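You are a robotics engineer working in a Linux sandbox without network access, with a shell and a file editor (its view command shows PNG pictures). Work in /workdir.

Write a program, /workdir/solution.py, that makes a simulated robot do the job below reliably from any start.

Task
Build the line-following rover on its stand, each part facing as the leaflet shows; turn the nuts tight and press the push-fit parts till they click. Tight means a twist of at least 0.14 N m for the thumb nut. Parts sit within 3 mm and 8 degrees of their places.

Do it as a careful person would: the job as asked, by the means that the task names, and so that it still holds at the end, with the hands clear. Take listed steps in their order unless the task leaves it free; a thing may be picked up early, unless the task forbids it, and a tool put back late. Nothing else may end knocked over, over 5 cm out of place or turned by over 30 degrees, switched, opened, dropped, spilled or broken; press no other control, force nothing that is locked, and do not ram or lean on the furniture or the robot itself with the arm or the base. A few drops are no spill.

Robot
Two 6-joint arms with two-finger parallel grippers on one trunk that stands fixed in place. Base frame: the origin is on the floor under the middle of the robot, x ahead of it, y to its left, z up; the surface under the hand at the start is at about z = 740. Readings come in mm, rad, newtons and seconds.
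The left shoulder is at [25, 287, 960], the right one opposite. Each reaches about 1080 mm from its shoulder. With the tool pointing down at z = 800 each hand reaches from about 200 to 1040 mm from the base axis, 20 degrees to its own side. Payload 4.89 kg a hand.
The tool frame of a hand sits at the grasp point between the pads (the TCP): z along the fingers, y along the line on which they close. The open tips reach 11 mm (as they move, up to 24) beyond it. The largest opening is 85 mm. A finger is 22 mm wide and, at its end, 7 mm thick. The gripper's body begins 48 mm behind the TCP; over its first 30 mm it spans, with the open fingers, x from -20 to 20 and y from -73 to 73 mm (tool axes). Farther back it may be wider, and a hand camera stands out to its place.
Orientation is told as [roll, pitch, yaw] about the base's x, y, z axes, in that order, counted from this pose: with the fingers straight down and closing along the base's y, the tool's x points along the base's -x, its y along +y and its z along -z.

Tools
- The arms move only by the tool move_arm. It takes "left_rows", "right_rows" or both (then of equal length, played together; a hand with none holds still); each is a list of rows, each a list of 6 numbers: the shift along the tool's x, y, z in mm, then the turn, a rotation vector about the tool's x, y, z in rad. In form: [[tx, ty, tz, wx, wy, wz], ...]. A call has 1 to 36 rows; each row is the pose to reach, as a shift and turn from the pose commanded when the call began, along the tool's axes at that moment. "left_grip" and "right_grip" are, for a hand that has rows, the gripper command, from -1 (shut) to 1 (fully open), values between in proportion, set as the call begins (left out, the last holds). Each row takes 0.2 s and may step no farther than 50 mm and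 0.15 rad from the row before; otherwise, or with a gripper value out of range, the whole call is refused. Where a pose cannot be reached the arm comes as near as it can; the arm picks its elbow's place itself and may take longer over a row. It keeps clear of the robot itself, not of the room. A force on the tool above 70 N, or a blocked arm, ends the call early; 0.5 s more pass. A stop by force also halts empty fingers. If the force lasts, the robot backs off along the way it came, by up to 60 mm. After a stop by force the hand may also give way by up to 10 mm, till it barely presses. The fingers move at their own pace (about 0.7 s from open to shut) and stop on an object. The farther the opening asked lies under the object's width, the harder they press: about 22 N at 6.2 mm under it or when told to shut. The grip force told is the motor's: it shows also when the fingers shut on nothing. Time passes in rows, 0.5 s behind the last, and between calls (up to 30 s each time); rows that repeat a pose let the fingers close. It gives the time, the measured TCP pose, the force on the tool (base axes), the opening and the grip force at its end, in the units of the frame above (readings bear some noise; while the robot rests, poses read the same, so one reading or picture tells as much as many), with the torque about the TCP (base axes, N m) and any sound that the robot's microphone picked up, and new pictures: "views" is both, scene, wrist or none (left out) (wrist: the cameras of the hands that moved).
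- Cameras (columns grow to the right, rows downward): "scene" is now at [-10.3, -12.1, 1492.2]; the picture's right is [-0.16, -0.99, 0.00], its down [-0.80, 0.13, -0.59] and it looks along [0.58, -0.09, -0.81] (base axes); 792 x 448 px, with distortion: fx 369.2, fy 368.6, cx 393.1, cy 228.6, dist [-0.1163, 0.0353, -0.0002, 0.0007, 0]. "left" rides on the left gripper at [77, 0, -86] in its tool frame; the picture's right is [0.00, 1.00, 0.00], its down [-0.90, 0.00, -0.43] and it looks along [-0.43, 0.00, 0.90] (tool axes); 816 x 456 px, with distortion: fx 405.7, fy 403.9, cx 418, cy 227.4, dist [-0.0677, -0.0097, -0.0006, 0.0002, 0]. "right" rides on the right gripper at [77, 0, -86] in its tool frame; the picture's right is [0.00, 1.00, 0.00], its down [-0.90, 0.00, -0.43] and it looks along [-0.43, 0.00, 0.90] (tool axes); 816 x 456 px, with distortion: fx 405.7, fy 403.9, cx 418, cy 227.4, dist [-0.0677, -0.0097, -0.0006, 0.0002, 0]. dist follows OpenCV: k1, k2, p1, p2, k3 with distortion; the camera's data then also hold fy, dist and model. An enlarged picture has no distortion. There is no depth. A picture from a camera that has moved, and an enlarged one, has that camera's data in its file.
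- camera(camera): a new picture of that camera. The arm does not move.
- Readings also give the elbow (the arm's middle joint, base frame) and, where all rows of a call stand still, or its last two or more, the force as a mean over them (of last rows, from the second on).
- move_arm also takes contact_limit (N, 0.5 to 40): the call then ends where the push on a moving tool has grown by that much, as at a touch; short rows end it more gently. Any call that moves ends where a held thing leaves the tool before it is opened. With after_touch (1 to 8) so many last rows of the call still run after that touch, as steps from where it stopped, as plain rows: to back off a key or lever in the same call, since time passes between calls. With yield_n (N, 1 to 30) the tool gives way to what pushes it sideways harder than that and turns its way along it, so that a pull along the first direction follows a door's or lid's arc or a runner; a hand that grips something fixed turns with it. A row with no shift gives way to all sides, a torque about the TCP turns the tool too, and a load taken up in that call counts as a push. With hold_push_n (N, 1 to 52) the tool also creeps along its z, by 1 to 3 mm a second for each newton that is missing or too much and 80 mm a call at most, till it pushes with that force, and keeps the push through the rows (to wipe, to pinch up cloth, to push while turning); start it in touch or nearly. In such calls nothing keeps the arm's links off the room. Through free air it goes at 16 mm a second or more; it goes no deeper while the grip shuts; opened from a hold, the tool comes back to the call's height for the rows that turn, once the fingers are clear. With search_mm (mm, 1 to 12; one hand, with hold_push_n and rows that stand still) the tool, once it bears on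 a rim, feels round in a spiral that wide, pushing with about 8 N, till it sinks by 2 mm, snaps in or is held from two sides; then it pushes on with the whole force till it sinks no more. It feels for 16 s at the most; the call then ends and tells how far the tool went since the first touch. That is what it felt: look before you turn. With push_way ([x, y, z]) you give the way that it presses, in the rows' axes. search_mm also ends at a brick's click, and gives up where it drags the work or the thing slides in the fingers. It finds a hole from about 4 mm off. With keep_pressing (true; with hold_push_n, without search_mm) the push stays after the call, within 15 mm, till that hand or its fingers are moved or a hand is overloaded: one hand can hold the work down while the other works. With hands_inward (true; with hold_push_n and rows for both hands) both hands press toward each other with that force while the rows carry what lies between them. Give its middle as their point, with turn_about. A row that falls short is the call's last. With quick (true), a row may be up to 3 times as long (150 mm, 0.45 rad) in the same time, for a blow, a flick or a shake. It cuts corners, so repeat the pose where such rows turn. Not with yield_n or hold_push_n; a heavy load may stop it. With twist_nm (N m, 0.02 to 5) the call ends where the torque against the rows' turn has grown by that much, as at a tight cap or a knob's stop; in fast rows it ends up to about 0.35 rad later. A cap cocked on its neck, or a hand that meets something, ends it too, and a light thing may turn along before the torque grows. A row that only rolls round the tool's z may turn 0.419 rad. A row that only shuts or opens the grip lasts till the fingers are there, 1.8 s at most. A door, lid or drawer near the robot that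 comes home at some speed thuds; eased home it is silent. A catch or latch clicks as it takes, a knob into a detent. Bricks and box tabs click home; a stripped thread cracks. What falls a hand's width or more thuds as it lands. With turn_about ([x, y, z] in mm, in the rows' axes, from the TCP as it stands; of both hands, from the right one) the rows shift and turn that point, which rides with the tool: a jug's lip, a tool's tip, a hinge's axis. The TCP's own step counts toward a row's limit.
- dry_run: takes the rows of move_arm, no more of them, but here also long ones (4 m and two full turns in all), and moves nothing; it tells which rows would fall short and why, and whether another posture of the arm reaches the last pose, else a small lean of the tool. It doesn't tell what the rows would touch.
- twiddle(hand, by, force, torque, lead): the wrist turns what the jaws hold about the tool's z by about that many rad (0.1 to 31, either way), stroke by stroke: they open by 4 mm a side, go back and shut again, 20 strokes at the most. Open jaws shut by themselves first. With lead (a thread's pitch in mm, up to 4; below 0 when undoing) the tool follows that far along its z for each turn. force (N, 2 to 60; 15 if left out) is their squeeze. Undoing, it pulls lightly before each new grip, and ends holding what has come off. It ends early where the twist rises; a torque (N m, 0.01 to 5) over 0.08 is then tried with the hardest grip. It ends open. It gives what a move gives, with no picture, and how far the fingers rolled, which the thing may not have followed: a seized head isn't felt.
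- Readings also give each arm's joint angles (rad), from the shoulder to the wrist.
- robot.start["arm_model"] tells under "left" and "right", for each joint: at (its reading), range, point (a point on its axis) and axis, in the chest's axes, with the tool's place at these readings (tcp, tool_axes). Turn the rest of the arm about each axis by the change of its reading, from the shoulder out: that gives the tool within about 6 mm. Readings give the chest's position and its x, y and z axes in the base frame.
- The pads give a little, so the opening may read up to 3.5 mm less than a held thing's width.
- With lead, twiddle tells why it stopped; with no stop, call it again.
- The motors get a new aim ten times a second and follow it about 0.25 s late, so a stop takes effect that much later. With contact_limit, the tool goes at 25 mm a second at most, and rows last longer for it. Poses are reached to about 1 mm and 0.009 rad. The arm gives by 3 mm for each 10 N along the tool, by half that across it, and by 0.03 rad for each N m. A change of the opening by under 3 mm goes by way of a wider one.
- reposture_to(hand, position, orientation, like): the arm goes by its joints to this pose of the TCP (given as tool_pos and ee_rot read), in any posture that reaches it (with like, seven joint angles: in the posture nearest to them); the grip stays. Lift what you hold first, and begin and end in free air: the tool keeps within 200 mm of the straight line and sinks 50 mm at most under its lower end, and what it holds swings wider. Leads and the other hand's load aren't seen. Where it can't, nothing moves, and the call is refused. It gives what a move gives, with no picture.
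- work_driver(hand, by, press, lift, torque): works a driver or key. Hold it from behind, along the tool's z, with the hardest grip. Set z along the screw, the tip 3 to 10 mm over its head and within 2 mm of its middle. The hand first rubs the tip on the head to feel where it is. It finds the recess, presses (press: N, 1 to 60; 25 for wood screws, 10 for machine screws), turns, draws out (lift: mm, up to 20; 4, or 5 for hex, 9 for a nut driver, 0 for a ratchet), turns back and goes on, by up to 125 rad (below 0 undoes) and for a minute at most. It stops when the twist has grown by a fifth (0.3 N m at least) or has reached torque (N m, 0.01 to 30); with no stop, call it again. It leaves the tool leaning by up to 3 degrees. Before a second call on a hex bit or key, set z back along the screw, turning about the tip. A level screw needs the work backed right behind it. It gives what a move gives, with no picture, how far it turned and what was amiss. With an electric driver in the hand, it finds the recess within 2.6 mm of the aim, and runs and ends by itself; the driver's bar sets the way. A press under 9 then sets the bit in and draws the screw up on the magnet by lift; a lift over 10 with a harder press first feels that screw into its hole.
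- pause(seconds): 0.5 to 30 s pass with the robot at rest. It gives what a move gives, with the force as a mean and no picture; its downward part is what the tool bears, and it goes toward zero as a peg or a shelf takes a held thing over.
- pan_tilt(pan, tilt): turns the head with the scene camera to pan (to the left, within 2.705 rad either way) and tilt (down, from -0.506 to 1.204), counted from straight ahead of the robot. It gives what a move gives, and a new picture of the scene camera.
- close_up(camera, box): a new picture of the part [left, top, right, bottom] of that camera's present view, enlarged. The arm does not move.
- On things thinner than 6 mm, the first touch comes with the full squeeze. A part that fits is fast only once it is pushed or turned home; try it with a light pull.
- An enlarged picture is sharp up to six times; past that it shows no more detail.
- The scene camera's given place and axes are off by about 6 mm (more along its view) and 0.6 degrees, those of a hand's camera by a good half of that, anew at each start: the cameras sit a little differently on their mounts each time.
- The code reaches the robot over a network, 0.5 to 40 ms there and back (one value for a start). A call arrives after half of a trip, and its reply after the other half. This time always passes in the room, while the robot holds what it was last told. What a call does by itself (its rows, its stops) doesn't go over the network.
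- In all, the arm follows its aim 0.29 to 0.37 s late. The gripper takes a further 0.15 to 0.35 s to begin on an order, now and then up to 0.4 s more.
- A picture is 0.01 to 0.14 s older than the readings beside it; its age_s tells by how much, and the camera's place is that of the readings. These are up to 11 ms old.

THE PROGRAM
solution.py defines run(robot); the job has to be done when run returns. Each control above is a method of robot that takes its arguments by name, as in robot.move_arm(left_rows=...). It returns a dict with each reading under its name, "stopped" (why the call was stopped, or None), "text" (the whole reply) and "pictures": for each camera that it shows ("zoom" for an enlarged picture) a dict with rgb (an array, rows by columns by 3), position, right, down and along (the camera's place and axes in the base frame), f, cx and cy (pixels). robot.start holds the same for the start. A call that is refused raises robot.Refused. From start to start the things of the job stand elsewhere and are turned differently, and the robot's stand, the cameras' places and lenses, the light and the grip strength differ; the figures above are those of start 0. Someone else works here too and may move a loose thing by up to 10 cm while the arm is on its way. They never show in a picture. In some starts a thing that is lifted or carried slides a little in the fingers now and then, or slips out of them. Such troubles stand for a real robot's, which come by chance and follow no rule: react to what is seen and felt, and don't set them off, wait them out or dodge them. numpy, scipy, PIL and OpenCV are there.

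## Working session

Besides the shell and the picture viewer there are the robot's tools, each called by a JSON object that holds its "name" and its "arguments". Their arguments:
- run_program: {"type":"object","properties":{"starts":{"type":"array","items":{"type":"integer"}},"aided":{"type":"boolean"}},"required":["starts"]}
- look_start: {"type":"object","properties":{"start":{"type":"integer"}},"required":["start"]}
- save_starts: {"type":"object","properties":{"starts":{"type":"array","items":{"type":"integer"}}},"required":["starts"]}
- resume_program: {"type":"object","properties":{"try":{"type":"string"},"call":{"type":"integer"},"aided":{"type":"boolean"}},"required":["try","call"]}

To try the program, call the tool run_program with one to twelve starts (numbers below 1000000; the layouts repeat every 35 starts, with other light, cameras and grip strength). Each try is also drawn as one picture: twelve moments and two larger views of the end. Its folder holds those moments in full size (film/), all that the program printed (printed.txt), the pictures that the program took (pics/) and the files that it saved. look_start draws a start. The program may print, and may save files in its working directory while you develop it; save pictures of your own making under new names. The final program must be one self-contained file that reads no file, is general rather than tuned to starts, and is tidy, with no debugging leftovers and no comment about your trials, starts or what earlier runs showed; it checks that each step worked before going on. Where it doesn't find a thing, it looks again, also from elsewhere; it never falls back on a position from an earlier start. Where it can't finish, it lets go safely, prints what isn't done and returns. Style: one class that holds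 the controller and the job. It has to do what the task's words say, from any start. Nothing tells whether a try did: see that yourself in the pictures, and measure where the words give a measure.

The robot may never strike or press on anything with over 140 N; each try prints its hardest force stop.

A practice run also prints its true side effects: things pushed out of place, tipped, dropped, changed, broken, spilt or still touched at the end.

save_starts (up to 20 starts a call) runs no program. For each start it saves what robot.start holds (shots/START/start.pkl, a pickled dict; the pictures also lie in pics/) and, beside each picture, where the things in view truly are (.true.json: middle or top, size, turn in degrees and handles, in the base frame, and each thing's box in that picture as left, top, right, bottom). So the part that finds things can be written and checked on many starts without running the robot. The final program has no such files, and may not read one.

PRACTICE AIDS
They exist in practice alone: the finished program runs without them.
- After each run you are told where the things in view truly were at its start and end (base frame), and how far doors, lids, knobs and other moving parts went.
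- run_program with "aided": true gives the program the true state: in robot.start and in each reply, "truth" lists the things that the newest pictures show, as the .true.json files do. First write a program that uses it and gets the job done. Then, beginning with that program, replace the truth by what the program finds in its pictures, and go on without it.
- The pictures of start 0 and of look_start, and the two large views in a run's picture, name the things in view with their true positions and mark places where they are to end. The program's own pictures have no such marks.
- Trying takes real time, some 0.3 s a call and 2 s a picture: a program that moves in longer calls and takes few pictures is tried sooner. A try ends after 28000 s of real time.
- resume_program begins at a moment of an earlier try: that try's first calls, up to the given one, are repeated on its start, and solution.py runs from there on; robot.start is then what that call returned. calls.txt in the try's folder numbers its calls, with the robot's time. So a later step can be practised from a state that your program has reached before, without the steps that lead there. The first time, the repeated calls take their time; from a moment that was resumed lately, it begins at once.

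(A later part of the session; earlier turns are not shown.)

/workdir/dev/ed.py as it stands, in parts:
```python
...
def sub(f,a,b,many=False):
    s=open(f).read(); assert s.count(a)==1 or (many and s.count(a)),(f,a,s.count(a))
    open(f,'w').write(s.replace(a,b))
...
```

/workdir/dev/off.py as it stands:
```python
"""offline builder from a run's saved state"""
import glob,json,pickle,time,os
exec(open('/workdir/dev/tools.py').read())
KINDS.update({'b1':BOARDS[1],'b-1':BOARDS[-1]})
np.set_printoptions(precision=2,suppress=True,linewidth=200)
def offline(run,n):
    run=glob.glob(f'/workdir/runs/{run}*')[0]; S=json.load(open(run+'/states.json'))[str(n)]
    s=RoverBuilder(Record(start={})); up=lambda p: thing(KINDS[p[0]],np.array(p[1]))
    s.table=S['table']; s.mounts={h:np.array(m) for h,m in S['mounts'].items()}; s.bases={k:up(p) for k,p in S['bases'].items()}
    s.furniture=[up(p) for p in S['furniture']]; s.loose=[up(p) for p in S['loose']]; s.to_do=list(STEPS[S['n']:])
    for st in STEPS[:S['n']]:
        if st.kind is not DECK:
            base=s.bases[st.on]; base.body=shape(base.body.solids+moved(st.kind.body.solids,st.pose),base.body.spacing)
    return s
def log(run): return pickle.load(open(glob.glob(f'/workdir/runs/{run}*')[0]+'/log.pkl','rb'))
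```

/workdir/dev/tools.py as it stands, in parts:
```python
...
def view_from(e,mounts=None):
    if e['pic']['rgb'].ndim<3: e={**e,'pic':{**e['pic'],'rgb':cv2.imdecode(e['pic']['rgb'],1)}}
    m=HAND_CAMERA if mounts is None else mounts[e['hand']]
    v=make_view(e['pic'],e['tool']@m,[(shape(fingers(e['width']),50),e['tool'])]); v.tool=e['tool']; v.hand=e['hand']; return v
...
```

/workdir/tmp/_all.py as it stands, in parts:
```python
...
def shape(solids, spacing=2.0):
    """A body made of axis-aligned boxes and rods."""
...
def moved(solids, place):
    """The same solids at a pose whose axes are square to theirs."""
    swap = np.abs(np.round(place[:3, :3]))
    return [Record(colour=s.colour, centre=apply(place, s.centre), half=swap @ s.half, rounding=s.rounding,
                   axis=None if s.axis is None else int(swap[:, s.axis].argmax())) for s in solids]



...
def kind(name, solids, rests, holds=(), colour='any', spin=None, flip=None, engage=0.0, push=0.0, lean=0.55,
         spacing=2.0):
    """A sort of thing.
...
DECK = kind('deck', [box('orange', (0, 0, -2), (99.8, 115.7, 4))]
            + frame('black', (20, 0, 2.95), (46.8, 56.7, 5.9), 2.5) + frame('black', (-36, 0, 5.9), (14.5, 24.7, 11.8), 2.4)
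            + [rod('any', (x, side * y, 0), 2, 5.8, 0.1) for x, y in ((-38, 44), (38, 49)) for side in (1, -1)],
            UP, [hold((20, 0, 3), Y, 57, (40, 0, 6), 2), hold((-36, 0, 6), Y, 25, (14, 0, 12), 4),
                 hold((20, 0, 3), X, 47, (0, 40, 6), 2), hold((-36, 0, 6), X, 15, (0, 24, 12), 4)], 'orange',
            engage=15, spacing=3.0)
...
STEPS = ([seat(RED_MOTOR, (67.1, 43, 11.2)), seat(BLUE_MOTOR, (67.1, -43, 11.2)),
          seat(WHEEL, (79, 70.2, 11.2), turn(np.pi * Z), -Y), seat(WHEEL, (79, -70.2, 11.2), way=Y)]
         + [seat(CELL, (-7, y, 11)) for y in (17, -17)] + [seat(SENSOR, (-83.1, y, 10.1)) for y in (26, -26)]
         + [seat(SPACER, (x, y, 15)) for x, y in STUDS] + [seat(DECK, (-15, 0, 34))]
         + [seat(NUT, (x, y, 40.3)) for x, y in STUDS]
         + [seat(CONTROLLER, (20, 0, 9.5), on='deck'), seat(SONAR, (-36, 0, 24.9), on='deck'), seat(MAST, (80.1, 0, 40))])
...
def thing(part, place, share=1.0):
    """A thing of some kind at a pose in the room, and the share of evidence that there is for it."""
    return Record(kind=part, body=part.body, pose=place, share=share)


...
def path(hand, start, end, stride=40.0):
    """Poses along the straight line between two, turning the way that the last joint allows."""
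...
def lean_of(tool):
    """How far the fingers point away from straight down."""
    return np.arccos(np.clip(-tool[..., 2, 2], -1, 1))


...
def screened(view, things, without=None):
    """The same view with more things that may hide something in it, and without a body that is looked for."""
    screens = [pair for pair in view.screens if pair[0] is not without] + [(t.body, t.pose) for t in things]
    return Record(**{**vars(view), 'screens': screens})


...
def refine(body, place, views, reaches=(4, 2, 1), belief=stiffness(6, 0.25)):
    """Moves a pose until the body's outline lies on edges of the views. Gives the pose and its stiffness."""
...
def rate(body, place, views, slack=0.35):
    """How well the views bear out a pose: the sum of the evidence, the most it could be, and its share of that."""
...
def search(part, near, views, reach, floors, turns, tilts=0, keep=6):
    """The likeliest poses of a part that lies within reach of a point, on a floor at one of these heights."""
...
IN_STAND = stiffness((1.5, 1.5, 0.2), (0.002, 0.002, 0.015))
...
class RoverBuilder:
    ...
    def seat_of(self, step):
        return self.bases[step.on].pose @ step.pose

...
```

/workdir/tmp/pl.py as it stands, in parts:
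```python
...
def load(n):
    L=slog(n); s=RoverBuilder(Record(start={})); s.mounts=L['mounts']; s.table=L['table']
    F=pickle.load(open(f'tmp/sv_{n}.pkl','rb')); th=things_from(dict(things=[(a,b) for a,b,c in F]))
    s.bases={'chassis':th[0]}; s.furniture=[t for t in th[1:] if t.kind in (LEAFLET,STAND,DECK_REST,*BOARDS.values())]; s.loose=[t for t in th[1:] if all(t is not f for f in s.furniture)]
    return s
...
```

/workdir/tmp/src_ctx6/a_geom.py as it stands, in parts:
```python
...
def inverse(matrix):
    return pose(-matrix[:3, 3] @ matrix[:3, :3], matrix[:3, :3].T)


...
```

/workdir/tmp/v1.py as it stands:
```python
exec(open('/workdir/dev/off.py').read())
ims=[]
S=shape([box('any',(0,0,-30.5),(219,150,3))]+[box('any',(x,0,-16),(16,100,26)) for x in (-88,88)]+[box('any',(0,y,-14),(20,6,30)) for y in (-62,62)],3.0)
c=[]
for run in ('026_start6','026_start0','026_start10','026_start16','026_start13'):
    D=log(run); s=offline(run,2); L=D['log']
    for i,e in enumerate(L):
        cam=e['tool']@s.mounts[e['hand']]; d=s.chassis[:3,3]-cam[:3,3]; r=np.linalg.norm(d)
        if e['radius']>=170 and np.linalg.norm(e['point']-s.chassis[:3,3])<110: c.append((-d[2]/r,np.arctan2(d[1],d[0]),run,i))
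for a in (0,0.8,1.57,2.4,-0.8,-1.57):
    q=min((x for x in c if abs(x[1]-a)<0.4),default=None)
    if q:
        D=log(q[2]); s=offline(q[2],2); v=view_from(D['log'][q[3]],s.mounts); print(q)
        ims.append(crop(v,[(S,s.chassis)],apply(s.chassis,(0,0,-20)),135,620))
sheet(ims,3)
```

View /workdir/tmp/m.png

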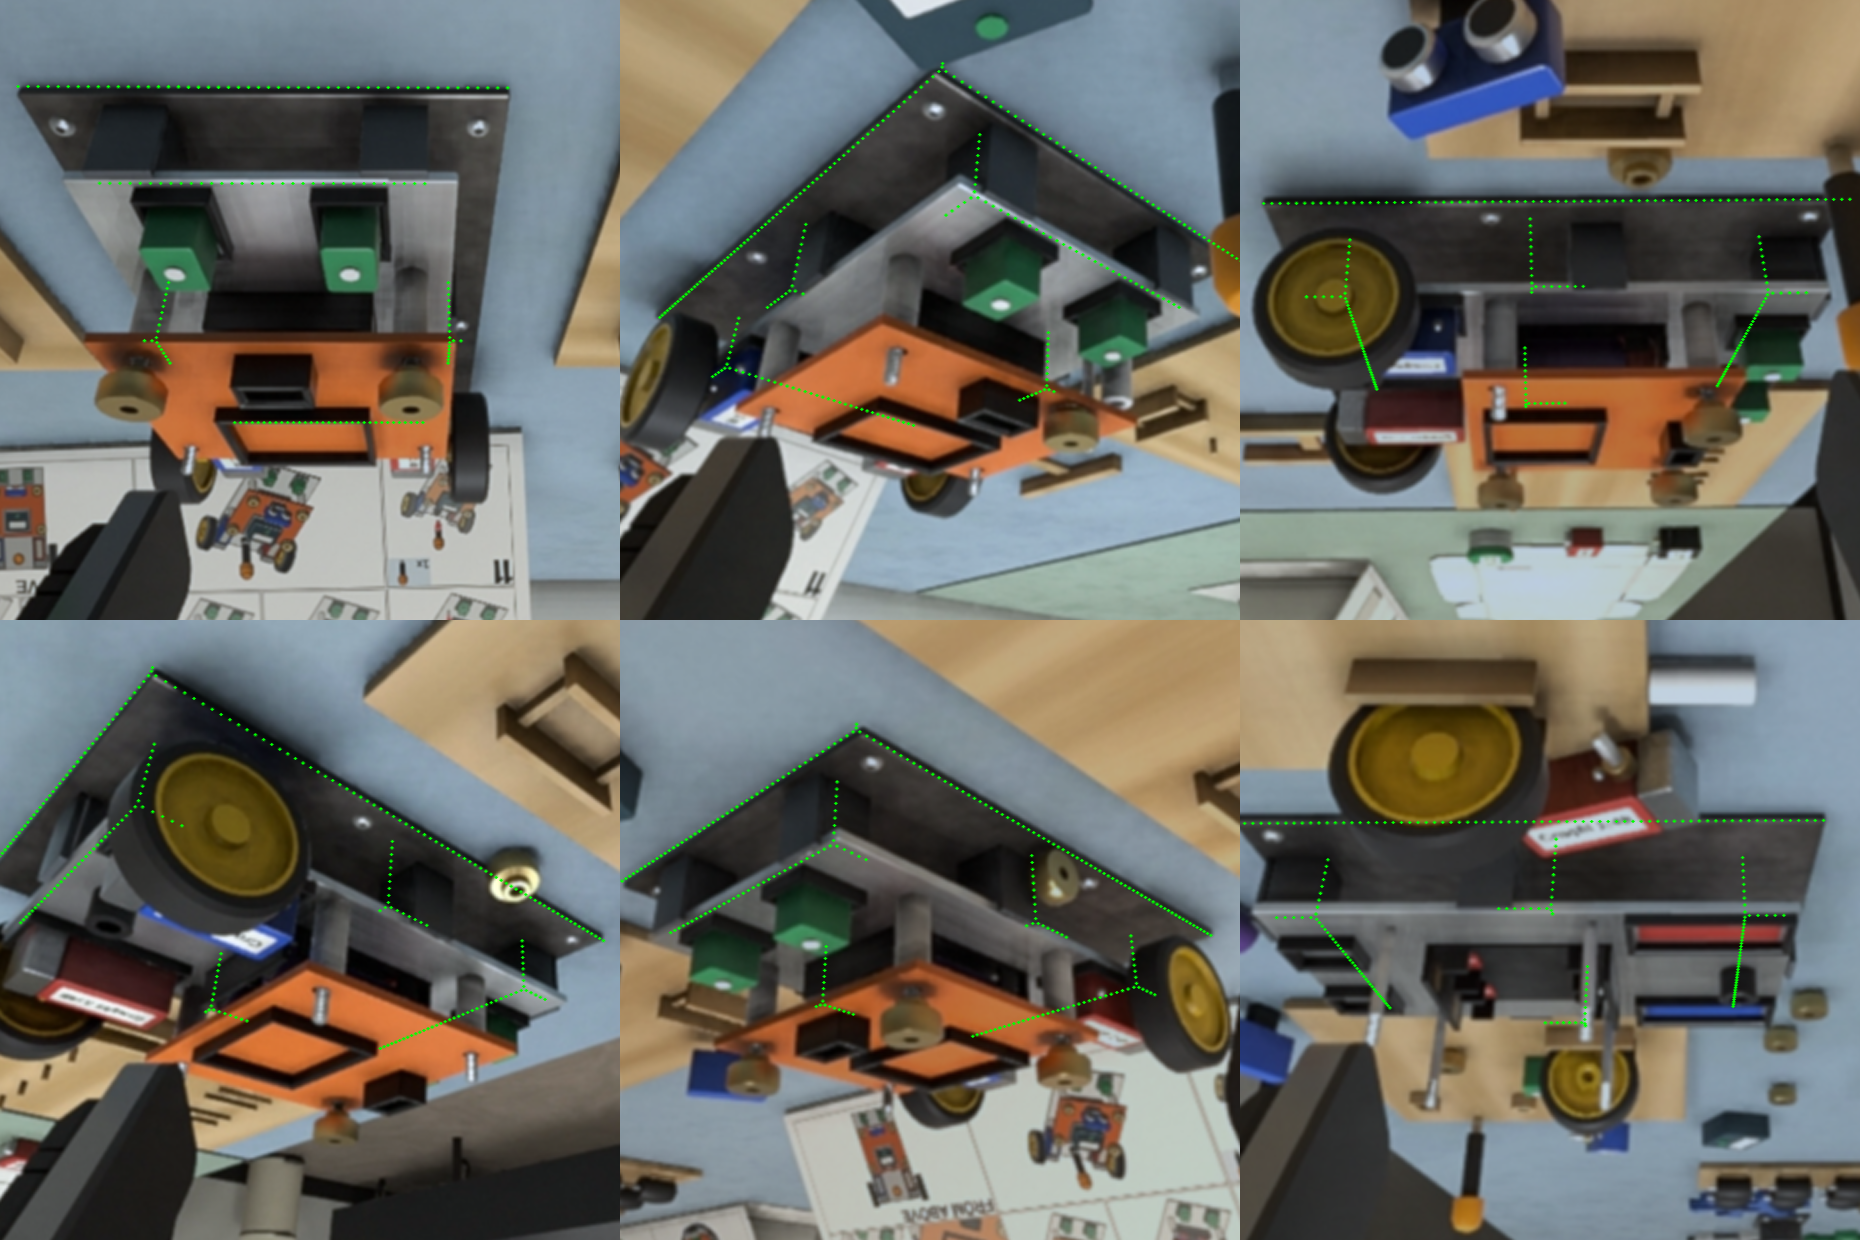

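```bash
cd /workdir && sed -i "s/^S=shape.*/S=shape([box('any',(0,0,-30.5),(219,150,3))]+[box('any',(x,side*y,-14.5),size+(29,)) for side in (1,-1) for x,y,size in ((-93,38,(23,21)),(93,38,(23,21)),(-20,51,(21,23)))],3.0)/" tmp/v1.py && python tmp/v1.py >/dev/null; cat src/b_shape.py
```

```text
# ---------------------------------------------------------------- shapes

COLOURS = ['any', 'red', 'blue', 'green', 'purple', 'orange', 'amber', 'yellow', 'teal', 'white', 'black', 'metal',
           'brass', 'wood', 'table']
COLOUR = {name: i for i, name in enumerate(COLOURS)}


def box(colour, centre, size, rounding=0.0):
    return Record(colour=COLOUR[colour], centre=np.array(centre, float), half=np.array(size, float) / 2, axis=None,
                  rounding=rounding)


def rod(colour, centre, axis, diameter, length, rounding=0.0):
    half = np.full(3, diameter / 2)
    half[axis] = length / 2
    return Record(colour=COLOUR[colour], centre=np.array(centre, float), half=half, axis=axis, rounding=rounding)


def frame(colour, centre, size, wall):
    """The four walls of a socket."""
    (x, y, z), (a, b, h) = centre, size
    return ([box(colour, (x, y + s * (b - wall) / 2, z), (a, wall, h)) for s in (1, -1)]
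            + [box(colour, (x + s * (a - wall) / 2, y, z), (wall, b, h)) for s in (1, -1)])


def edges_of(solid, spacing):
    """Rows of (point, tangent, the two faces' normals, rounding) along a solid's edges; a rod's side has no faces."""
    rows, axes, r = [], np.eye(3), solid.rounding
    flat = int(np.argmin(solid.half)) if solid.half.min() < 0.2 else None

    def along(k):
        n = max(2, int(2 * solid.half[k] / spacing + 0.5))
        return ((np.arange(n) + 0.5) / n * 2 - 1) * (solid.half[k] - r)

    if solid.axis is None:
        for k, a, b in itertools.product(range(3), (1, -1), (1, -1)):
            i, j = (k + 1) % 3, (k + 2) % 3
            if k == flat or (i == flat and a < 0) or (j == flat and b < 0):
                continue
            n1, n2 = a * axes[i], b * axes[j]
            core = solid.centre + n1 * (solid.half[i] - r) + n2 * (solid.half[j] - r)
            rows += [np.r_[core + t * axes[k], axes[k], n1, n2, r] for t in along(k)]
        return rows
    k, i, j = solid.axis, (solid.axis + 1) % 3, (solid.axis + 2) % 3
    n = max(12, 4 * int(np.pi * solid.half[i] / spacing / 2 + 0.5))
    for end, angle in itertools.product((1,) if flat == k else (1, -1), (np.arange(n) + 0.5) * 2 * np.pi / n):
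        out = np.cos(angle) * axes[i] + np.sin(angle) * axes[j]
        core = solid.centre + end * axes[k] * (solid.half[k] - r) + out * (solid.half[i] - r)
        rows.append(np.r_[core, np.cross(axes[k], out), end * axes[k], out, r])
    if flat != k:
        rows += [np.r_[solid.centre + t * axes[k], s * axes[k], np.zeros(6), solid.half[i]]
                 for s in (1, -1) for t in along(k)]
    return rows


def shape(solids, spacing=2.0):
    """A body made of axis-aligned boxes and rods."""
    edges = [edges_of(solid, spacing) for solid in solids]
    centre, half = np.array([s.centre for s in solids]), np.array([s.half for s in solids])
    low, high = (centre - half).min(0), (centre + half).max(0)
    return Record(solids=solids, spacing=spacing, skin=skin(solids, 1.5 * spacing), centre=centre, half=half, colour=np.array([s.colour for s in solids]),
                  edges=np.concatenate(edges), owner=np.repeat(np.arange(len(solids)), [len(e) for e in edges]),
                  low=low, high=high, corners=np.array(list(itertools.product(*zip(low, high)))))


def cast(body, origin, rays):
    """For each solid of the body and each ray, how far along the ray it is met (inf if not)."""
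    rays = np.where(np.abs(rays) < 1e-9, 1e-9, rays).T
    origin = np.reshape(np.transpose(origin), (3, -1))
    slope = 1 / rays
    depth = np.empty((len(body.solids), rays.shape[1]))
    for n, solid in enumerate(body.solids):
        start = origin - solid.centre[:, None]
        if solid.axis is None:
            middle, reach = -start * slope, solid.half[:, None] * np.abs(slope)
            near, far = (middle - reach).max(0), (middle + reach).min(0)
        else:
            k, i, j = solid.axis, (solid.axis + 1) % 3, (solid.axis + 2) % 3
            a, b = rays[i] ** 2 + rays[j] ** 2, start[i] * rays[i] + start[j] * rays[j]
            square = b * b - a * (start[i] ** 2 + start[j] ** 2 - solid.half[i] ** 2)
            root = np.sign(square) * np.sqrt(np.abs(square))
            middle, reach = -start[k] * slope[k], solid.half[k] * np.abs(slope[k])
            near, far = np.maximum((-b - root) / a, middle - reach), np.minimum((root - b) / a, middle + reach)
        depth[n] = np.where((near <= far) & (far > 0), near, np.inf)
    return depth


def outline(body, eye):
    """The edge points of a body that show from the eye, with outward directions and the colours on either side."""
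    core, tangent, n1, n2, r = np.split(body.edges, [3, 6, 9, 12], axis=1)
    sight = unit(core - eye)
    facing1, facing2 = (n1 * sight).sum(1), (n2 * sight).sum(1)
    side = ~n1.any(1)
    crease = (facing1 < 0) & (facing2 < 0)
    out = unit(np.cross(tangent, sight))
    out *= np.where(((n1 + n2) * out).sum(1) < 0, -1, 1)[:, None]
    thin = body.half[body.owner].min(1) < 0.2
    out = np.where((thin & crease)[:, None], out * np.sign((np.where(
        body.half[body.owner].argmin(1)[:, None] == np.abs(n1).argmax(1)[:, None], n2, n1) * out).sum(1))[:, None], out)
    points = core + r * np.where(crease[:, None], (n1 + n2) * np.sqrt(0.5), out)
    crease &= ~thin
    index = np.nonzero(side | (facing1 < 0) | (facing2 < 0))[0]
    offset = points[index] + 0.3 * out[index] * ~crease[index, None] - eye
    depth = cast(body, eye, unit(offset))
    depth[body.owner[index], np.arange(len(index))] = np.inf
    nearest, far = depth.min(0), np.linalg.norm(offset, axis=1)
    inner = body.colour[body.owner[index]]
    outer = np.where(crease[index], inner, np.where(np.isinf(nearest), 0, body.colour[depth.argmin(0)]))
    keep = (nearest > far - 0.6) & ((inner != outer) | (crease[index] & (nearest > far + 0.3)))
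    index = index[keep]
    return Record(index=index, points=points[index], out=out[index], inner=inner[keep], outer=outer[keep],
                  crease=crease[index])


def skin(solids, spacing):
    """Points all over the surfaces of some solids."""
    points = []
    for solid in solids:
        lines = [np.linspace(-1, 1, int(2 * h / spacing) + 2) for h in solid.half]
        faces = [np.stack(np.meshgrid(*[[-1, 1] if i == k else line for i, line in enumerate(lines)]), -1).reshape(-1, 3)
                 for k in range(3)]
        grid = np.concatenate(faces)
        if solid.axis is not None:
            across = np.arange(3) != solid.axis
            grid[:, across] = unit(grid[:, across]) * np.abs(grid[:, across]).max(1, keepdims=True)
        points.append(solid.centre + grid * solid.half)
    return np.concatenate(points)


def distance(solids, points):
    """How far each point lies outside the solids; inside it is negative."""
    nearest = np.full(len(points), np.inf)
    for solid in solids:
        offset = np.abs(points - solid.centre).T
        beyond = offset - solid.half[:, None]
        if solid.axis is not None:
            i, j = (solid.axis + 1) % 3, (solid.axis + 2) % 3
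            beyond = np.stack([beyond[solid.axis], np.hypot(offset[i], offset[j]) - solid.half[i]])
        nearest = np.minimum(nearest, np.sqrt((np.maximum(beyond, 0) ** 2).sum(0)) + np.minimum(beyond.max(0), 0))
    return nearest


def moved(solids, place):
    """The same solids at a pose whose axes are square to theirs."""
    swap = np.abs(np.round(place[:3, :3]))
    return [Record(colour=s.colour, centre=apply(place, s.centre), half=swap @ s.half, rounding=s.rounding,
                   axis=None if s.axis is None else int(swap[:, s.axis].argmax())) for s in solids]
```

View /workdir/tmp/m.png

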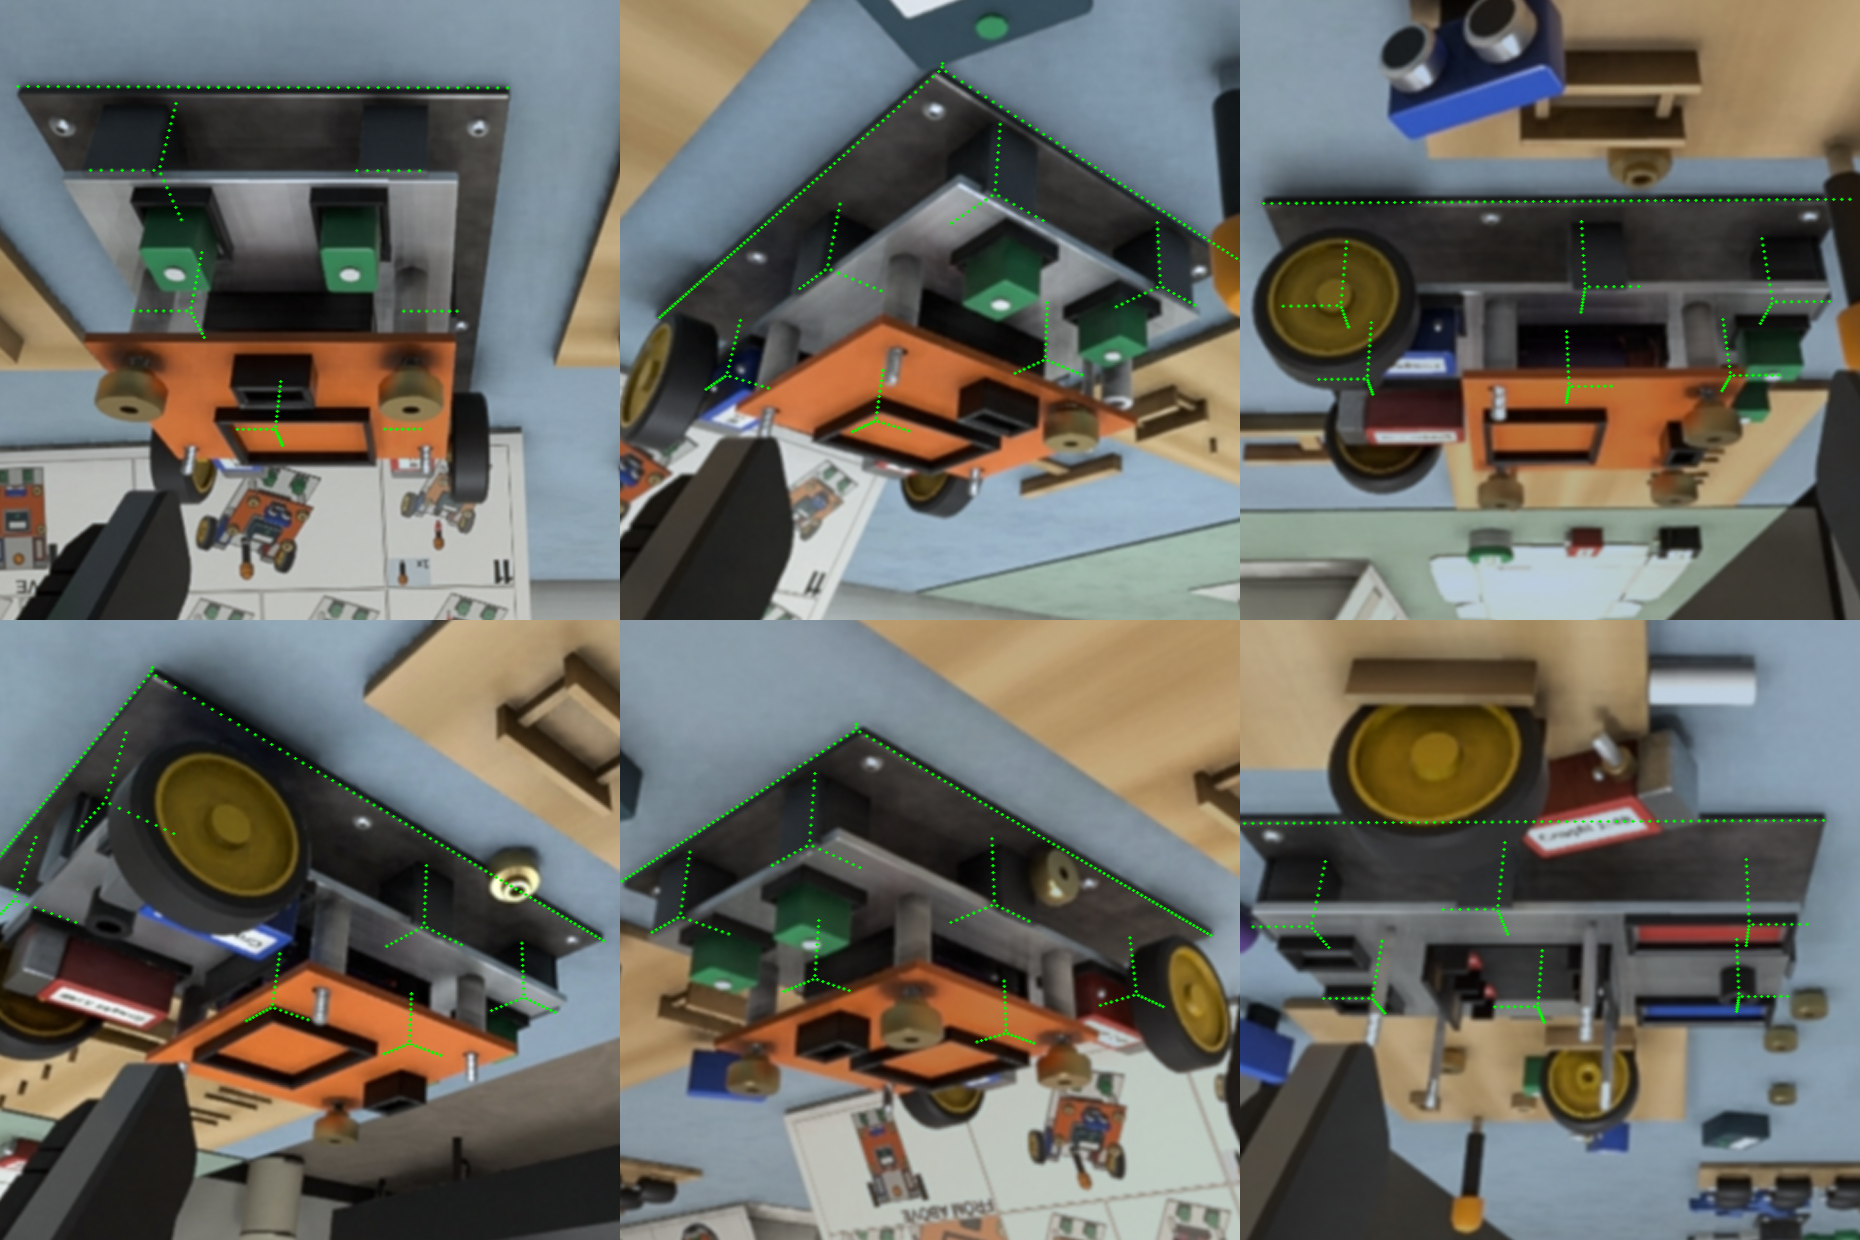

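```bash
cd /workdir && cat > tmp/st.py <<'E'
import glob,re,collections,numpy as np
T=collections.defaultdict(list)
for f in glob.glob('/workdir/runs/02[1236]_start*/trace.txt'):
    if '026_start3' in f: continue
    L=open(f).read().split('\n')
    for i,l in enumerate(L):
        m=re.search(r'locate (.*?) True .*views \[(.*?)\] share ([-\d.]+)',l)
        if m:
            nxt=next((x for x in L[i+1:] if re.search(r' take w|TAKE FAILED|locate|seated',x)),'')
            T[m[1],'ok' if ' take w' in nxt or ' seated' in nxt else 'fail' if 'TAKE FAILED' in nxt else '?'].append(float(m[3]))
for k in sorted(T): print(k,len(T[k]),np.round(sorted(T[k])[:7],2),'max',max(T[k]))
E
python tmp/st.py; cat > tmp/tk.py <<'E'
exec(open('/workdir/dev/off.py').read())
rows=[]
for run in ('026_start3','026_start13','026_start19','022_start2'):
    D=log(run); L=D['log']; S={}
    for i,e in enumerate(L):
        for n in e.get('notes',[]):
            if n[0]=='aim' and not(run=='026_start3' and i>127):
                s=S.get(e['step']) or S.setdefault(e['step'],offline(run,e['step'])); st=STEPS[e['step']]; base=s.bases[st.on]
                v=screened(view_from(e,s.mounts),[thing(st.kind,e['tool']@n[2])]+[t for t in s.bases.values() if t is not base])
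                f=rate(base.body,n[3],[v]); f0=rate(base.body,base.pose,[v]); F=refine(base.body,n[3],[v],(0.8,),IN_STAND)[1]
                J=np.c_[np.eye(3),-np.cross(np.eye(3),(s.seat_of(st)-base.pose)[:3,3]).T*-1]; sd=np.sqrt(np.diag(J@inverse(F)@J.T))
                print(run[3:],i,st.kind.name,'lean',round(lean_of(e['tool']),2),'share',round(f.share,2),'amt',round(f.amount),'prior share',round(f0.share,2),'sd',sd.round(2))
E
python tmp/tk.py
```

```text
('blue motor', 'fail') 2 [0.66 0.68] max 0.68
('blue motor', 'ok') 31 [0.58 0.6  0.61 0.62 0.63 0.63 0.65] max 0.78
('cell', 'fail') 1 [0.88] max 0.88
('cell', 'ok') 54 [0.66 0.66 0.7  0.7  0.72 0.73 0.74] max 0.91
('controller', 'ok') 30 [0.28 0.29 0.35 0.37 0.42 0.43 0.45] max 0.78
('deck', '?') 6 [0.84 0.86 0.86 0.87 0.87 0.87] max 0.87
('deck', 'ok') 26 [0.8  0.81 0.84 0.84 0.84 0.84 0.84] max 0.89
('line sensor', 'fail') 2 [0.82 0.85] max 0.85
('line sensor', 'ok') 79 [0.55 0.59 0.59 0.59 0.6  0.6  0.6 ] max 0.89
('mast', 'ok') 46 [0.58 0.63 0.63 0.64 0.64 0.64 0.65] max 0.77
('red motor', 'ok') 35 [0.55 0.56 0.57 0.58 0.59 0.6  0.6 ] max 0.81
('sonar', '?') 1 [0.77] max 0.77
('sonar', 'ok') 21 [0.46 0.55 0.61 0.62 0.62 0.64 0.66] max 0.73
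('spacer', '?') 2 [0.7  0.71] max 0.71
('spacer', 'fail') 16 [0.2  0.2  0.22 0.22 0.23 0.23 0.24] max 0.33
('spacer', 'ok') 127 [0.21 0.22 0.23 0.26 0.28 0.3  0.31] max 0.96
('thumb nut', '?') 18 [0.59 0.6  0.62 0.66 0.66 0.68 0.69] max 0.72
('thumb nut', 'fail') 10 [0.35 0.35 0.53 0.56 0.59 0.61 0.62] max 0.72
('thumb nut', 'ok') 192 [0.29 0.29 0.33 0.34 0.35 0.37 0.38] max 0.78
('wheel', '?') 5 [0.62 0.62 0.64 0.64 0.65] max 0.65
('wheel', 'ok') 66 [0.27 0.48 0.56 0.57 0.58 0.59 0.59] max 0.83
_start3 63 red motor lean 0.26 share 0.5 amt 1044 prior share 0.41 sd [0.11 0.04 0.13]
_start3 77 blue motor lean 0.0 share 0.6 amt 1100 prior share 0.52 sd [0.08 0.04 0.14]
_start3 82 wheel lean 0.0 share 0.42 amt 498 prior share 0.39 sd [0.06 0.08 0.17]
_start3 95 wheel lean 0.78 share 0.46 amt 513 prior share 0.22 sd [0.64 0.55 0.18]
_start3 108 wheel lean 0.0 share -0.07 amt 681 prior share -0.15 sd [0.07 0.1  0.17]
_start3 118 wheel lean 0.01 share -0.06 amt 517 prior share -0.23 sd [0.24 0.34 0.26]
_start3 126 wheel lean 0.79 share -0.36 amt 1168 prior share -0.34 sd [0.08 0.11 0.23]
_start13 33 red motor lean 0.0 share 0.56 amt 1082 prior share 0.51 sd [0.08 0.04 0.15]
_start13 44 blue motor lean 0.26 share 0.62 amt 1069 prior share 0.62 sd [0.07 0.06 0.15]
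_start13 49 wheel lean 0.01 share 0.45 amt 519 prior share 0.38 sd [0.06 0.09 0.15]
_start13 56 wheel lean 0.0 share 0.61 amt 604 prior share 0.62 sd [0.06 0.08 0.16]
_start13 63 cell lean 0.01 share 0.59 amt 1556 prior share 0.54 sd [0.05 0.03 0.08]
_start13 74 cell lean 0.01 share 0.62 amt 1400 prior share 0.62 sd [0.06 0.03 0.08]
_start13 85 line sensor lean 0.01 share 0.44 amt 1907 prior share 0.44 sd [0.06 0.04 0.11]
_start13 96 line sensor lean 0.53 share 0.4 amt 2271 prior share 0.41 sd [0.1  0.04 0.07]
_start13 110 spacer lean 0.01 share 0.71 amt 2021 prior share 0.62 sd [0.03 0.06 0.11]
_start13 115 spacer lean 0.01 share 0.55 amt 1913 prior share 0.49 sd [0.03 0.06 0.11]
_start13 129 spacer lean 0.0 share 0.56 amt 2508 prior share 0.54 sd [0.07 0.03 0.12]
_start13 134 spacer lean 0.0 share 0.65 amt 2571 prior share 0.62 sd [0.07 0.03 0.12]
_start13 145 deck lean 0.0 share 0.61 amt 2262 prior share 0.57 sd [0.09 0.05 0.08]
_start13 156 thumb nut lean 0.01 share 0.67 amt 596 prior share 0.61 sd [0.19 0.12 0.18]
_start13 176 thumb nut lean 0.01 share 0.64 amt 774 prior share 0.45 sd [0.07 0.08 0.13]
_start13 181 thumb nut lean 0.01 share 0.58 amt 1069 prior share 0.42 sd [0.07 0.09 0.12]
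_start13 186 thumb nut lean 0.01 share 0.66 amt 1118 prior share 0.49 sd [0.08 0.09 0.13]
_start13 208 controller lean 0.0 share 0.81 amt 1021 prior share 0.57 sd [0.04 0.07 0.12]
_start13 213 sonar lean 0.0 share 0.63 amt 1308 prior share 0.56 sd [0.06 0.07 0.12]
_start13 218 mast lean 0.01 share 0.54 amt 2541 prior share 0.37 sd [0.07 0.05 0.06]
_start19 48 red motor lean 0.01 share 0.5 amt 1074 prior share 0.43 sd [0.08 0.04 0.14]
_start19 126 wheel lean 0.0 share 0.5 amt 569 prior share 0.27 sd [0.06 0.08 0.16]
_start19 133 wheel lean 0.01 share -0.13 amt 718 prior share -0.11 sd [0.07 0.11 0.16]
_start19 150 wheel lean 0.79 share 0.44 amt 491 prior share 0.04 sd [0.72 0.49 0.17]
_start19 160 wheel lean 0.0 share -0.01 amt 413 prior share -0.07 sd [0.22 0.36 0.26]
_start19 211 wheel lean 0.26 share 0.07 amt 771 prior share 0.07 sd [0.06 0.05 0.19]
_start19 290 cell lean 0.0 share 0.52 amt 1457 prior share 0.44 sd [0.06 0.03 0.08]
_start19 304 cell lean 0.0 share 0.67 amt 1457 prior share 0.66 sd [0.06 0.03 0.08]
_start19 318 line sensor lean 0.01 share 0.61 amt 1734 prior share 0.62 sd [0.04 0.09 0.13]
_start19 323 line sensor lean 0.01 share 0.61 amt 2019 prior share 0.58 sd [0.06 0.04 0.1 ]
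_start19 334 spacer lean 0.01 share 0.7 amt 1633 prior share 0.58 sd [0.04 0.05 0.1 ]
_start19 348 spacer lean 0.01 share 0.82 amt 1337 prior share 0.76 sd [0.09 0.05 0.14]
_start19 353 spacer lean 0.0 share 0.31 amt 2646 prior share 0.2 sd [0.08 0.03 0.12]
_start19 364 spacer lean 0.0 share 0.17 amt 2605 prior share 0.12 sd [0.04 0.04 0.09]
_start19 375 deck lean 0.25 share 0.58 amt 1554 prior share 0.57 sd [0.11 0.06 0.11]
_start19 392 thumb nut lean 0.0 share 0.62 amt 724 prior share 0.61 sd [0.07 0.07 0.11]
_start19 397 thumb nut lean 0.01 share 0.48 amt 611 prior share 0.44 sd [0.08 0.07 0.12]
_start19 402 thumb nut lean 0.01 share 0.49 amt 1136 prior share 0.24 sd [0.07 0.09 0.13]
_start19 413 thumb nut lean 0.0 share -0.01 amt 1476 prior share -0.44 sd [0.08 0.08 0.11]
_start19 418 controller lean 0.0 share 0.89 amt 878 prior share 0.64 sd [0.06 0.07 0.1 ]
_start19 423 sonar lean 0.0 share 0.59 amt 1451 prior share 0.56 sd [0.05 0.1  0.12]
_start19 437 mast lean 0.79 share -0.0 amt 861 prior share -0.24 sd [0.15 0.06 0.09]
_start2 33 red motor lean 0.01 share 0.48 amt 1119 prior share 0.53 sd [0.07 0.04 0.14]
_start2 38 blue motor lean 0.26 share 0.49 amt 904 prior share 0.5 sd [0.13 0.05 0.13]
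_start2 43 wheel lean 0.0 share 0.58 amt 568 prior share 0.55 sd [0.06 0.08 0.15]
_start2 55 wheel lean 0.0 share 0.68 amt 609 prior share 0.63 sd [0.06 0.08 0.15]
_start2 62 cell lean 0.0 share 0.59 amt 1551 prior share 0.6 sd [0.05 0.03 0.08]
_start2 67 cell lean 0.0 share 0.6 amt 1657 prior share 0.58 sd [0.05 0.03 0.08]
_start2 72 line sensor lean 0.01 share 0.36 amt 1877 prior share 0.33 sd [0.07 0.04 0.11]
_start2 83 line sensor lean 0.0 share 0.64 amt 2013 prior share 0.59 sd [0.06 0.04 0.1 ]
_start2 88 spacer lean 0.01 share 0.76 amt 2026 prior share 0.72 sd [0.03 0.06 0.11]
_start2 93 spacer lean 0.01 share 0.51 amt 1915 prior share 0.45 sd [0.03 0.06 0.12]
_start2 98 spacer lean 0.0 share 0.55 amt 2482 prior share 0.51 sd [0.08 0.03 0.13]
_start2 103 spacer lean 0.0 share 0.64 amt 2559 prior share 0.65 sd [0.07 0.04 0.12]
_start2 108 deck lean 0.02 share 0.56 amt 1101 prior share 0.46 sd [0.06 0.08 0.13]
_start2 113 thumb nut lean 0.0 share 0.83 amt 569 prior share 0.62 sd [0.16 0.12 0.17]
_start2 119 thumb nut lean 0.01 share 0.65 amt 786 prior share 0.56 sd [0.07 0.08 0.13]
_start2 124 thumb nut lean 0.01 share 0.64 amt 1142 prior share 0.61 sd [0.06 0.07 0.11]
_start2 129 thumb nut lean 0.01 share 0.66 amt 1138 prior share 0.73 sd [0.06 0.07 0.12]
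_start2 134 controller lean 0.0 share 0.83 amt 930 prior share 0.82 sd [0.06 0.07 0.1 ]
_start2 139 sonar lean 0.01 share 0.77 amt 1310 prior share 0.77 sd [0.06 0.06 0.11]
_start2 144 mast lean 0.0 share 0.55 amt 2560 prior share 0.55 sd [0.07 0.05 0.06]
```

```bash
cd /workdir && cat > tmp/tk.py <<'E'
exec(open('/workdir/dev/off.py').read())
import collections
A=collections.defaultdict(list)
for d in sorted(glob.glob('/workdir/runs/02[26]_start*')):
    run=d.split('/')[-1]
    if run in('026_start3','026_start19') or not os.path.exists(d+'/log.pkl'): continue
    D=pickle.load(open(d+'/log.pkl','rb')); L=D['log']; S={}
    def off(n):
        if n not in S: S[n]=offline(run+'/',n)
        return S[n]
    for i,e in enumerate(L):
        for n in e.get('notes',[]):
            if n[0]=='aim':
                s=off(e['step']); st=STEPS[e['step']]; base=s.bases[st.on]
                v=screened(view_from(e,s.mounts),[thing(st.kind,e['tool']@n[2])]+[t for t in s.bases.values() if t is not base])
                f=rate(base.body,n[3],[v]); F=refine(base.body,n[3],[v],(0.8,),IN_STAND)[1]
                J=np.c_[np.eye(3),np.cross(np.eye(3),(s.seat_of(st)-base.pose)[:3,3]).T]; sd=np.sqrt(np.diag(J@inverse(F)@J.T))
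                A[st.kind.name].append(f.share)
                if lean_of(e['tool'])>0.6 or f.share<0.3 or sd[:2].max()>0.25: print(run,i,st.kind.name,'lean',round(lean_of(e['tool']),2),'share',round(f.share,2),'amt',round(f.amount),'sd',sd.round(2))
for k,v in A.items(): print(k,len(v),np.round(sorted(v)[:4],2))
E
python tmp/tk.py; python - <<'E'
import glob,json,collections
R=collections.defaultdict(list)
for d in glob.glob('/workdir/shots/*'):
    T=[t for f in glob.glob(d+'/pics/*.true.json') for t in (lambda j: j if isinstance(j,list) else j.get('things',j.get('truth',[])))(json.load(open(f)))]
    print(d,len(T),T[:1]) ; break
E
```

```text
/workdir/shots/3 48 [{'name': 'long spacer', 'centre': [840.0, 514.0, 755.0], 'size': [12.0, 12.0, 30.0], 'yaw': -66.0, 'tilt': 0, 'foot_top_z': [740.0, 770.0], 'box': [277, 186, 283, 195]}]Traceback (most recent call last):
  File "/workdir/tmp/tk.py", line 14, in <module>
    s=off(e['step']); st=STEPS[e['step']]; base=s.bases[st.on]
  File "/workdir/tmp/tk.py", line 9, in off
    if n not in S: S[n]=offline(run+'/',n)
                        ~~~~~~~^^^^^^^^^^^
  File "<string>", line 7, in offline
FileNotFoundError: [Errno 2] No such file or directory: '/workdir/runs/022_start1/film/states.json'
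```

```bash
cd /workdir && sed -i "s#glob.glob(f'/workdir/runs/{run}\*')\[0\]#sorted(glob.glob(f'/workdir/runs/{run}*'))[0]#g" dev/off.py && sed -i "s#offline(run+'/',n)#offline(run,n)#" tmp/tk.py && python tmp/tk.py; python - <<'E'
import glob,json,collections,numpy as np
R=collections.defaultdict(list)
for d in glob.glob('/workdir/shots/*'):
    T=[t for f in glob.glob(d+'/pics/*.true.json') for t in (lambda j: j if isinstance(j,list) else j.get('things',j.get('truth',[])))(json.load(open(f)))]
    W={tuple(t['centre']) for t in T if t['name']=='rover wheel'}
    if len(W)!=2: continue
    c=np.mean(list(W),0)
    for t in T:
        if 'centre' in t: R[t['name']].append(np.array(t['centre'])-c)
for k,v in R.items(): v=np.array(v); print(k,len(v),v.min(0)[:2].round(),v.max(0)[:2].round())
E
```

```text
Still running in the background as job /tmp/bash_jobs.1000/6f2c4f8e7215 (pid 8761).
```

```bash
cd /workdir && cp -r src tmp/src_ctx8 && cat dev/ed.py && cat src/a_geom.py | head -30; cat /tmp/bash_jobs.1000/6f2c4f8e7215/stdout; free -m; ps aux --sort=-%cpu | head -4 | cut -c1-150
```

```text
A,B,C,D,V,J=['/workdir/src/'+x for x in('a_geom.py','b_shape.py','c_parts.py','d_arm.py','e_vision.py','f_job.py')]
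T='/workdir/dev/tail_log.py'
def sub(f,a,b,many=False):
    s=open(f).read(); assert s.count(a)==1 or (many and s.count(a)),(f,a,s.count(a))
    open(f,'w').write(s.replace(a,b))
def span(f,a,b,new):
    s=open(f).read(); i=s.index(a); j=s.index(b,i+1); open(f,'w').write(s[:i]+new+s[j:])
"""Builds the line-following rover on its stand, step by step as the leaflet shows.

Lengths are in mm and angles in rad; a pose is a 4x4 matrix. The parts are found by
fitting their shapes to pictures, and seated by feel.
"""
import itertools
from types import SimpleNamespace as Record

import cv2
import numpy as np
from numpy.linalg import inv as inverse
from scipy.spatial import cKDTree
from scipy.spatial.transform import Rotation

X, Y, Z = np.eye(3)


# ---------------------------------------------------------------- poses

def unit(v):
    v = np.asarray(v, float)
    return v / np.maximum(np.linalg.norm(v, axis=-1, keepdims=True), 1e-12)


def turn(vector):
    return Rotation.from_rotvec(vector).as_matrix()


def turn_vector(matrix):
    return Rotation.from_matrix(matrix).as_rotvec()
               total        used        free      shared  buff/cache   available
Mem:            3987         560        3184          13         484        3426
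Swap:              0           0           0
USER       PID %CPU %MEM    VSZ   RSS TTY      STAT START   TIME COMMAND
root         1  0.5  0.3  69896 14596 ?        S<Ll Dec21   3:50 /process_api --firecracker-init --addr 0.0.0.0:2024 --max-ws-buffer-size 32768 --bloc
```

```bash
cd /workdir && kill 8765; sleep 3; cat /tmp/bash_jobs.1000/6f2c4f8e7215/stdout; python - <<'E'
exec(open('/workdir/dev/ed.py').read())
sub('/workdir/dev/off.py','''    for st in STEPS[:S['n']]:
        if st.kind is not DECK:
            base=s.bases[st.on]; base.body=shape(base.body.solids+moved(st.kind.body.solids,st.pose),base.body.spacing)
    return s''','''    for k,base in s.bases.items():
        fit=[st for st in STEPS[:S['n']] if st.kind is not DECK and st.on==k]
        if (k,len(fit)) not in _BODY: _BODY[k,len(fit)]=shape(base.body.solids+[x for st in fit for x in moved(st.kind.body.solids,st.pose)],base.body.spacing)
        base.body=_BODY[k,len(fit)]
    s.done=list(STEPS[:S['n']])
    return s
_BODY={}''')
E
(timeout 900 python -u tmp/tk.py > tmp/tk.out 2>&1 &)
```

```text
long spacer 240 [-219. -112.] [312. 385.]
top deck 60 [128. 156.] [296. 337.]
gear motor 120 [-190. -438.] [263. 408.]
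rover wheel 120 [ -11. -166.] [ 11. 166.]
line sensor 120 [-216. -414.] [202. 378.]
battery cell 120 [-215.   -3.] [233. 392.]
thumb nut 180 [-202. -462.] [177.  18.]
```

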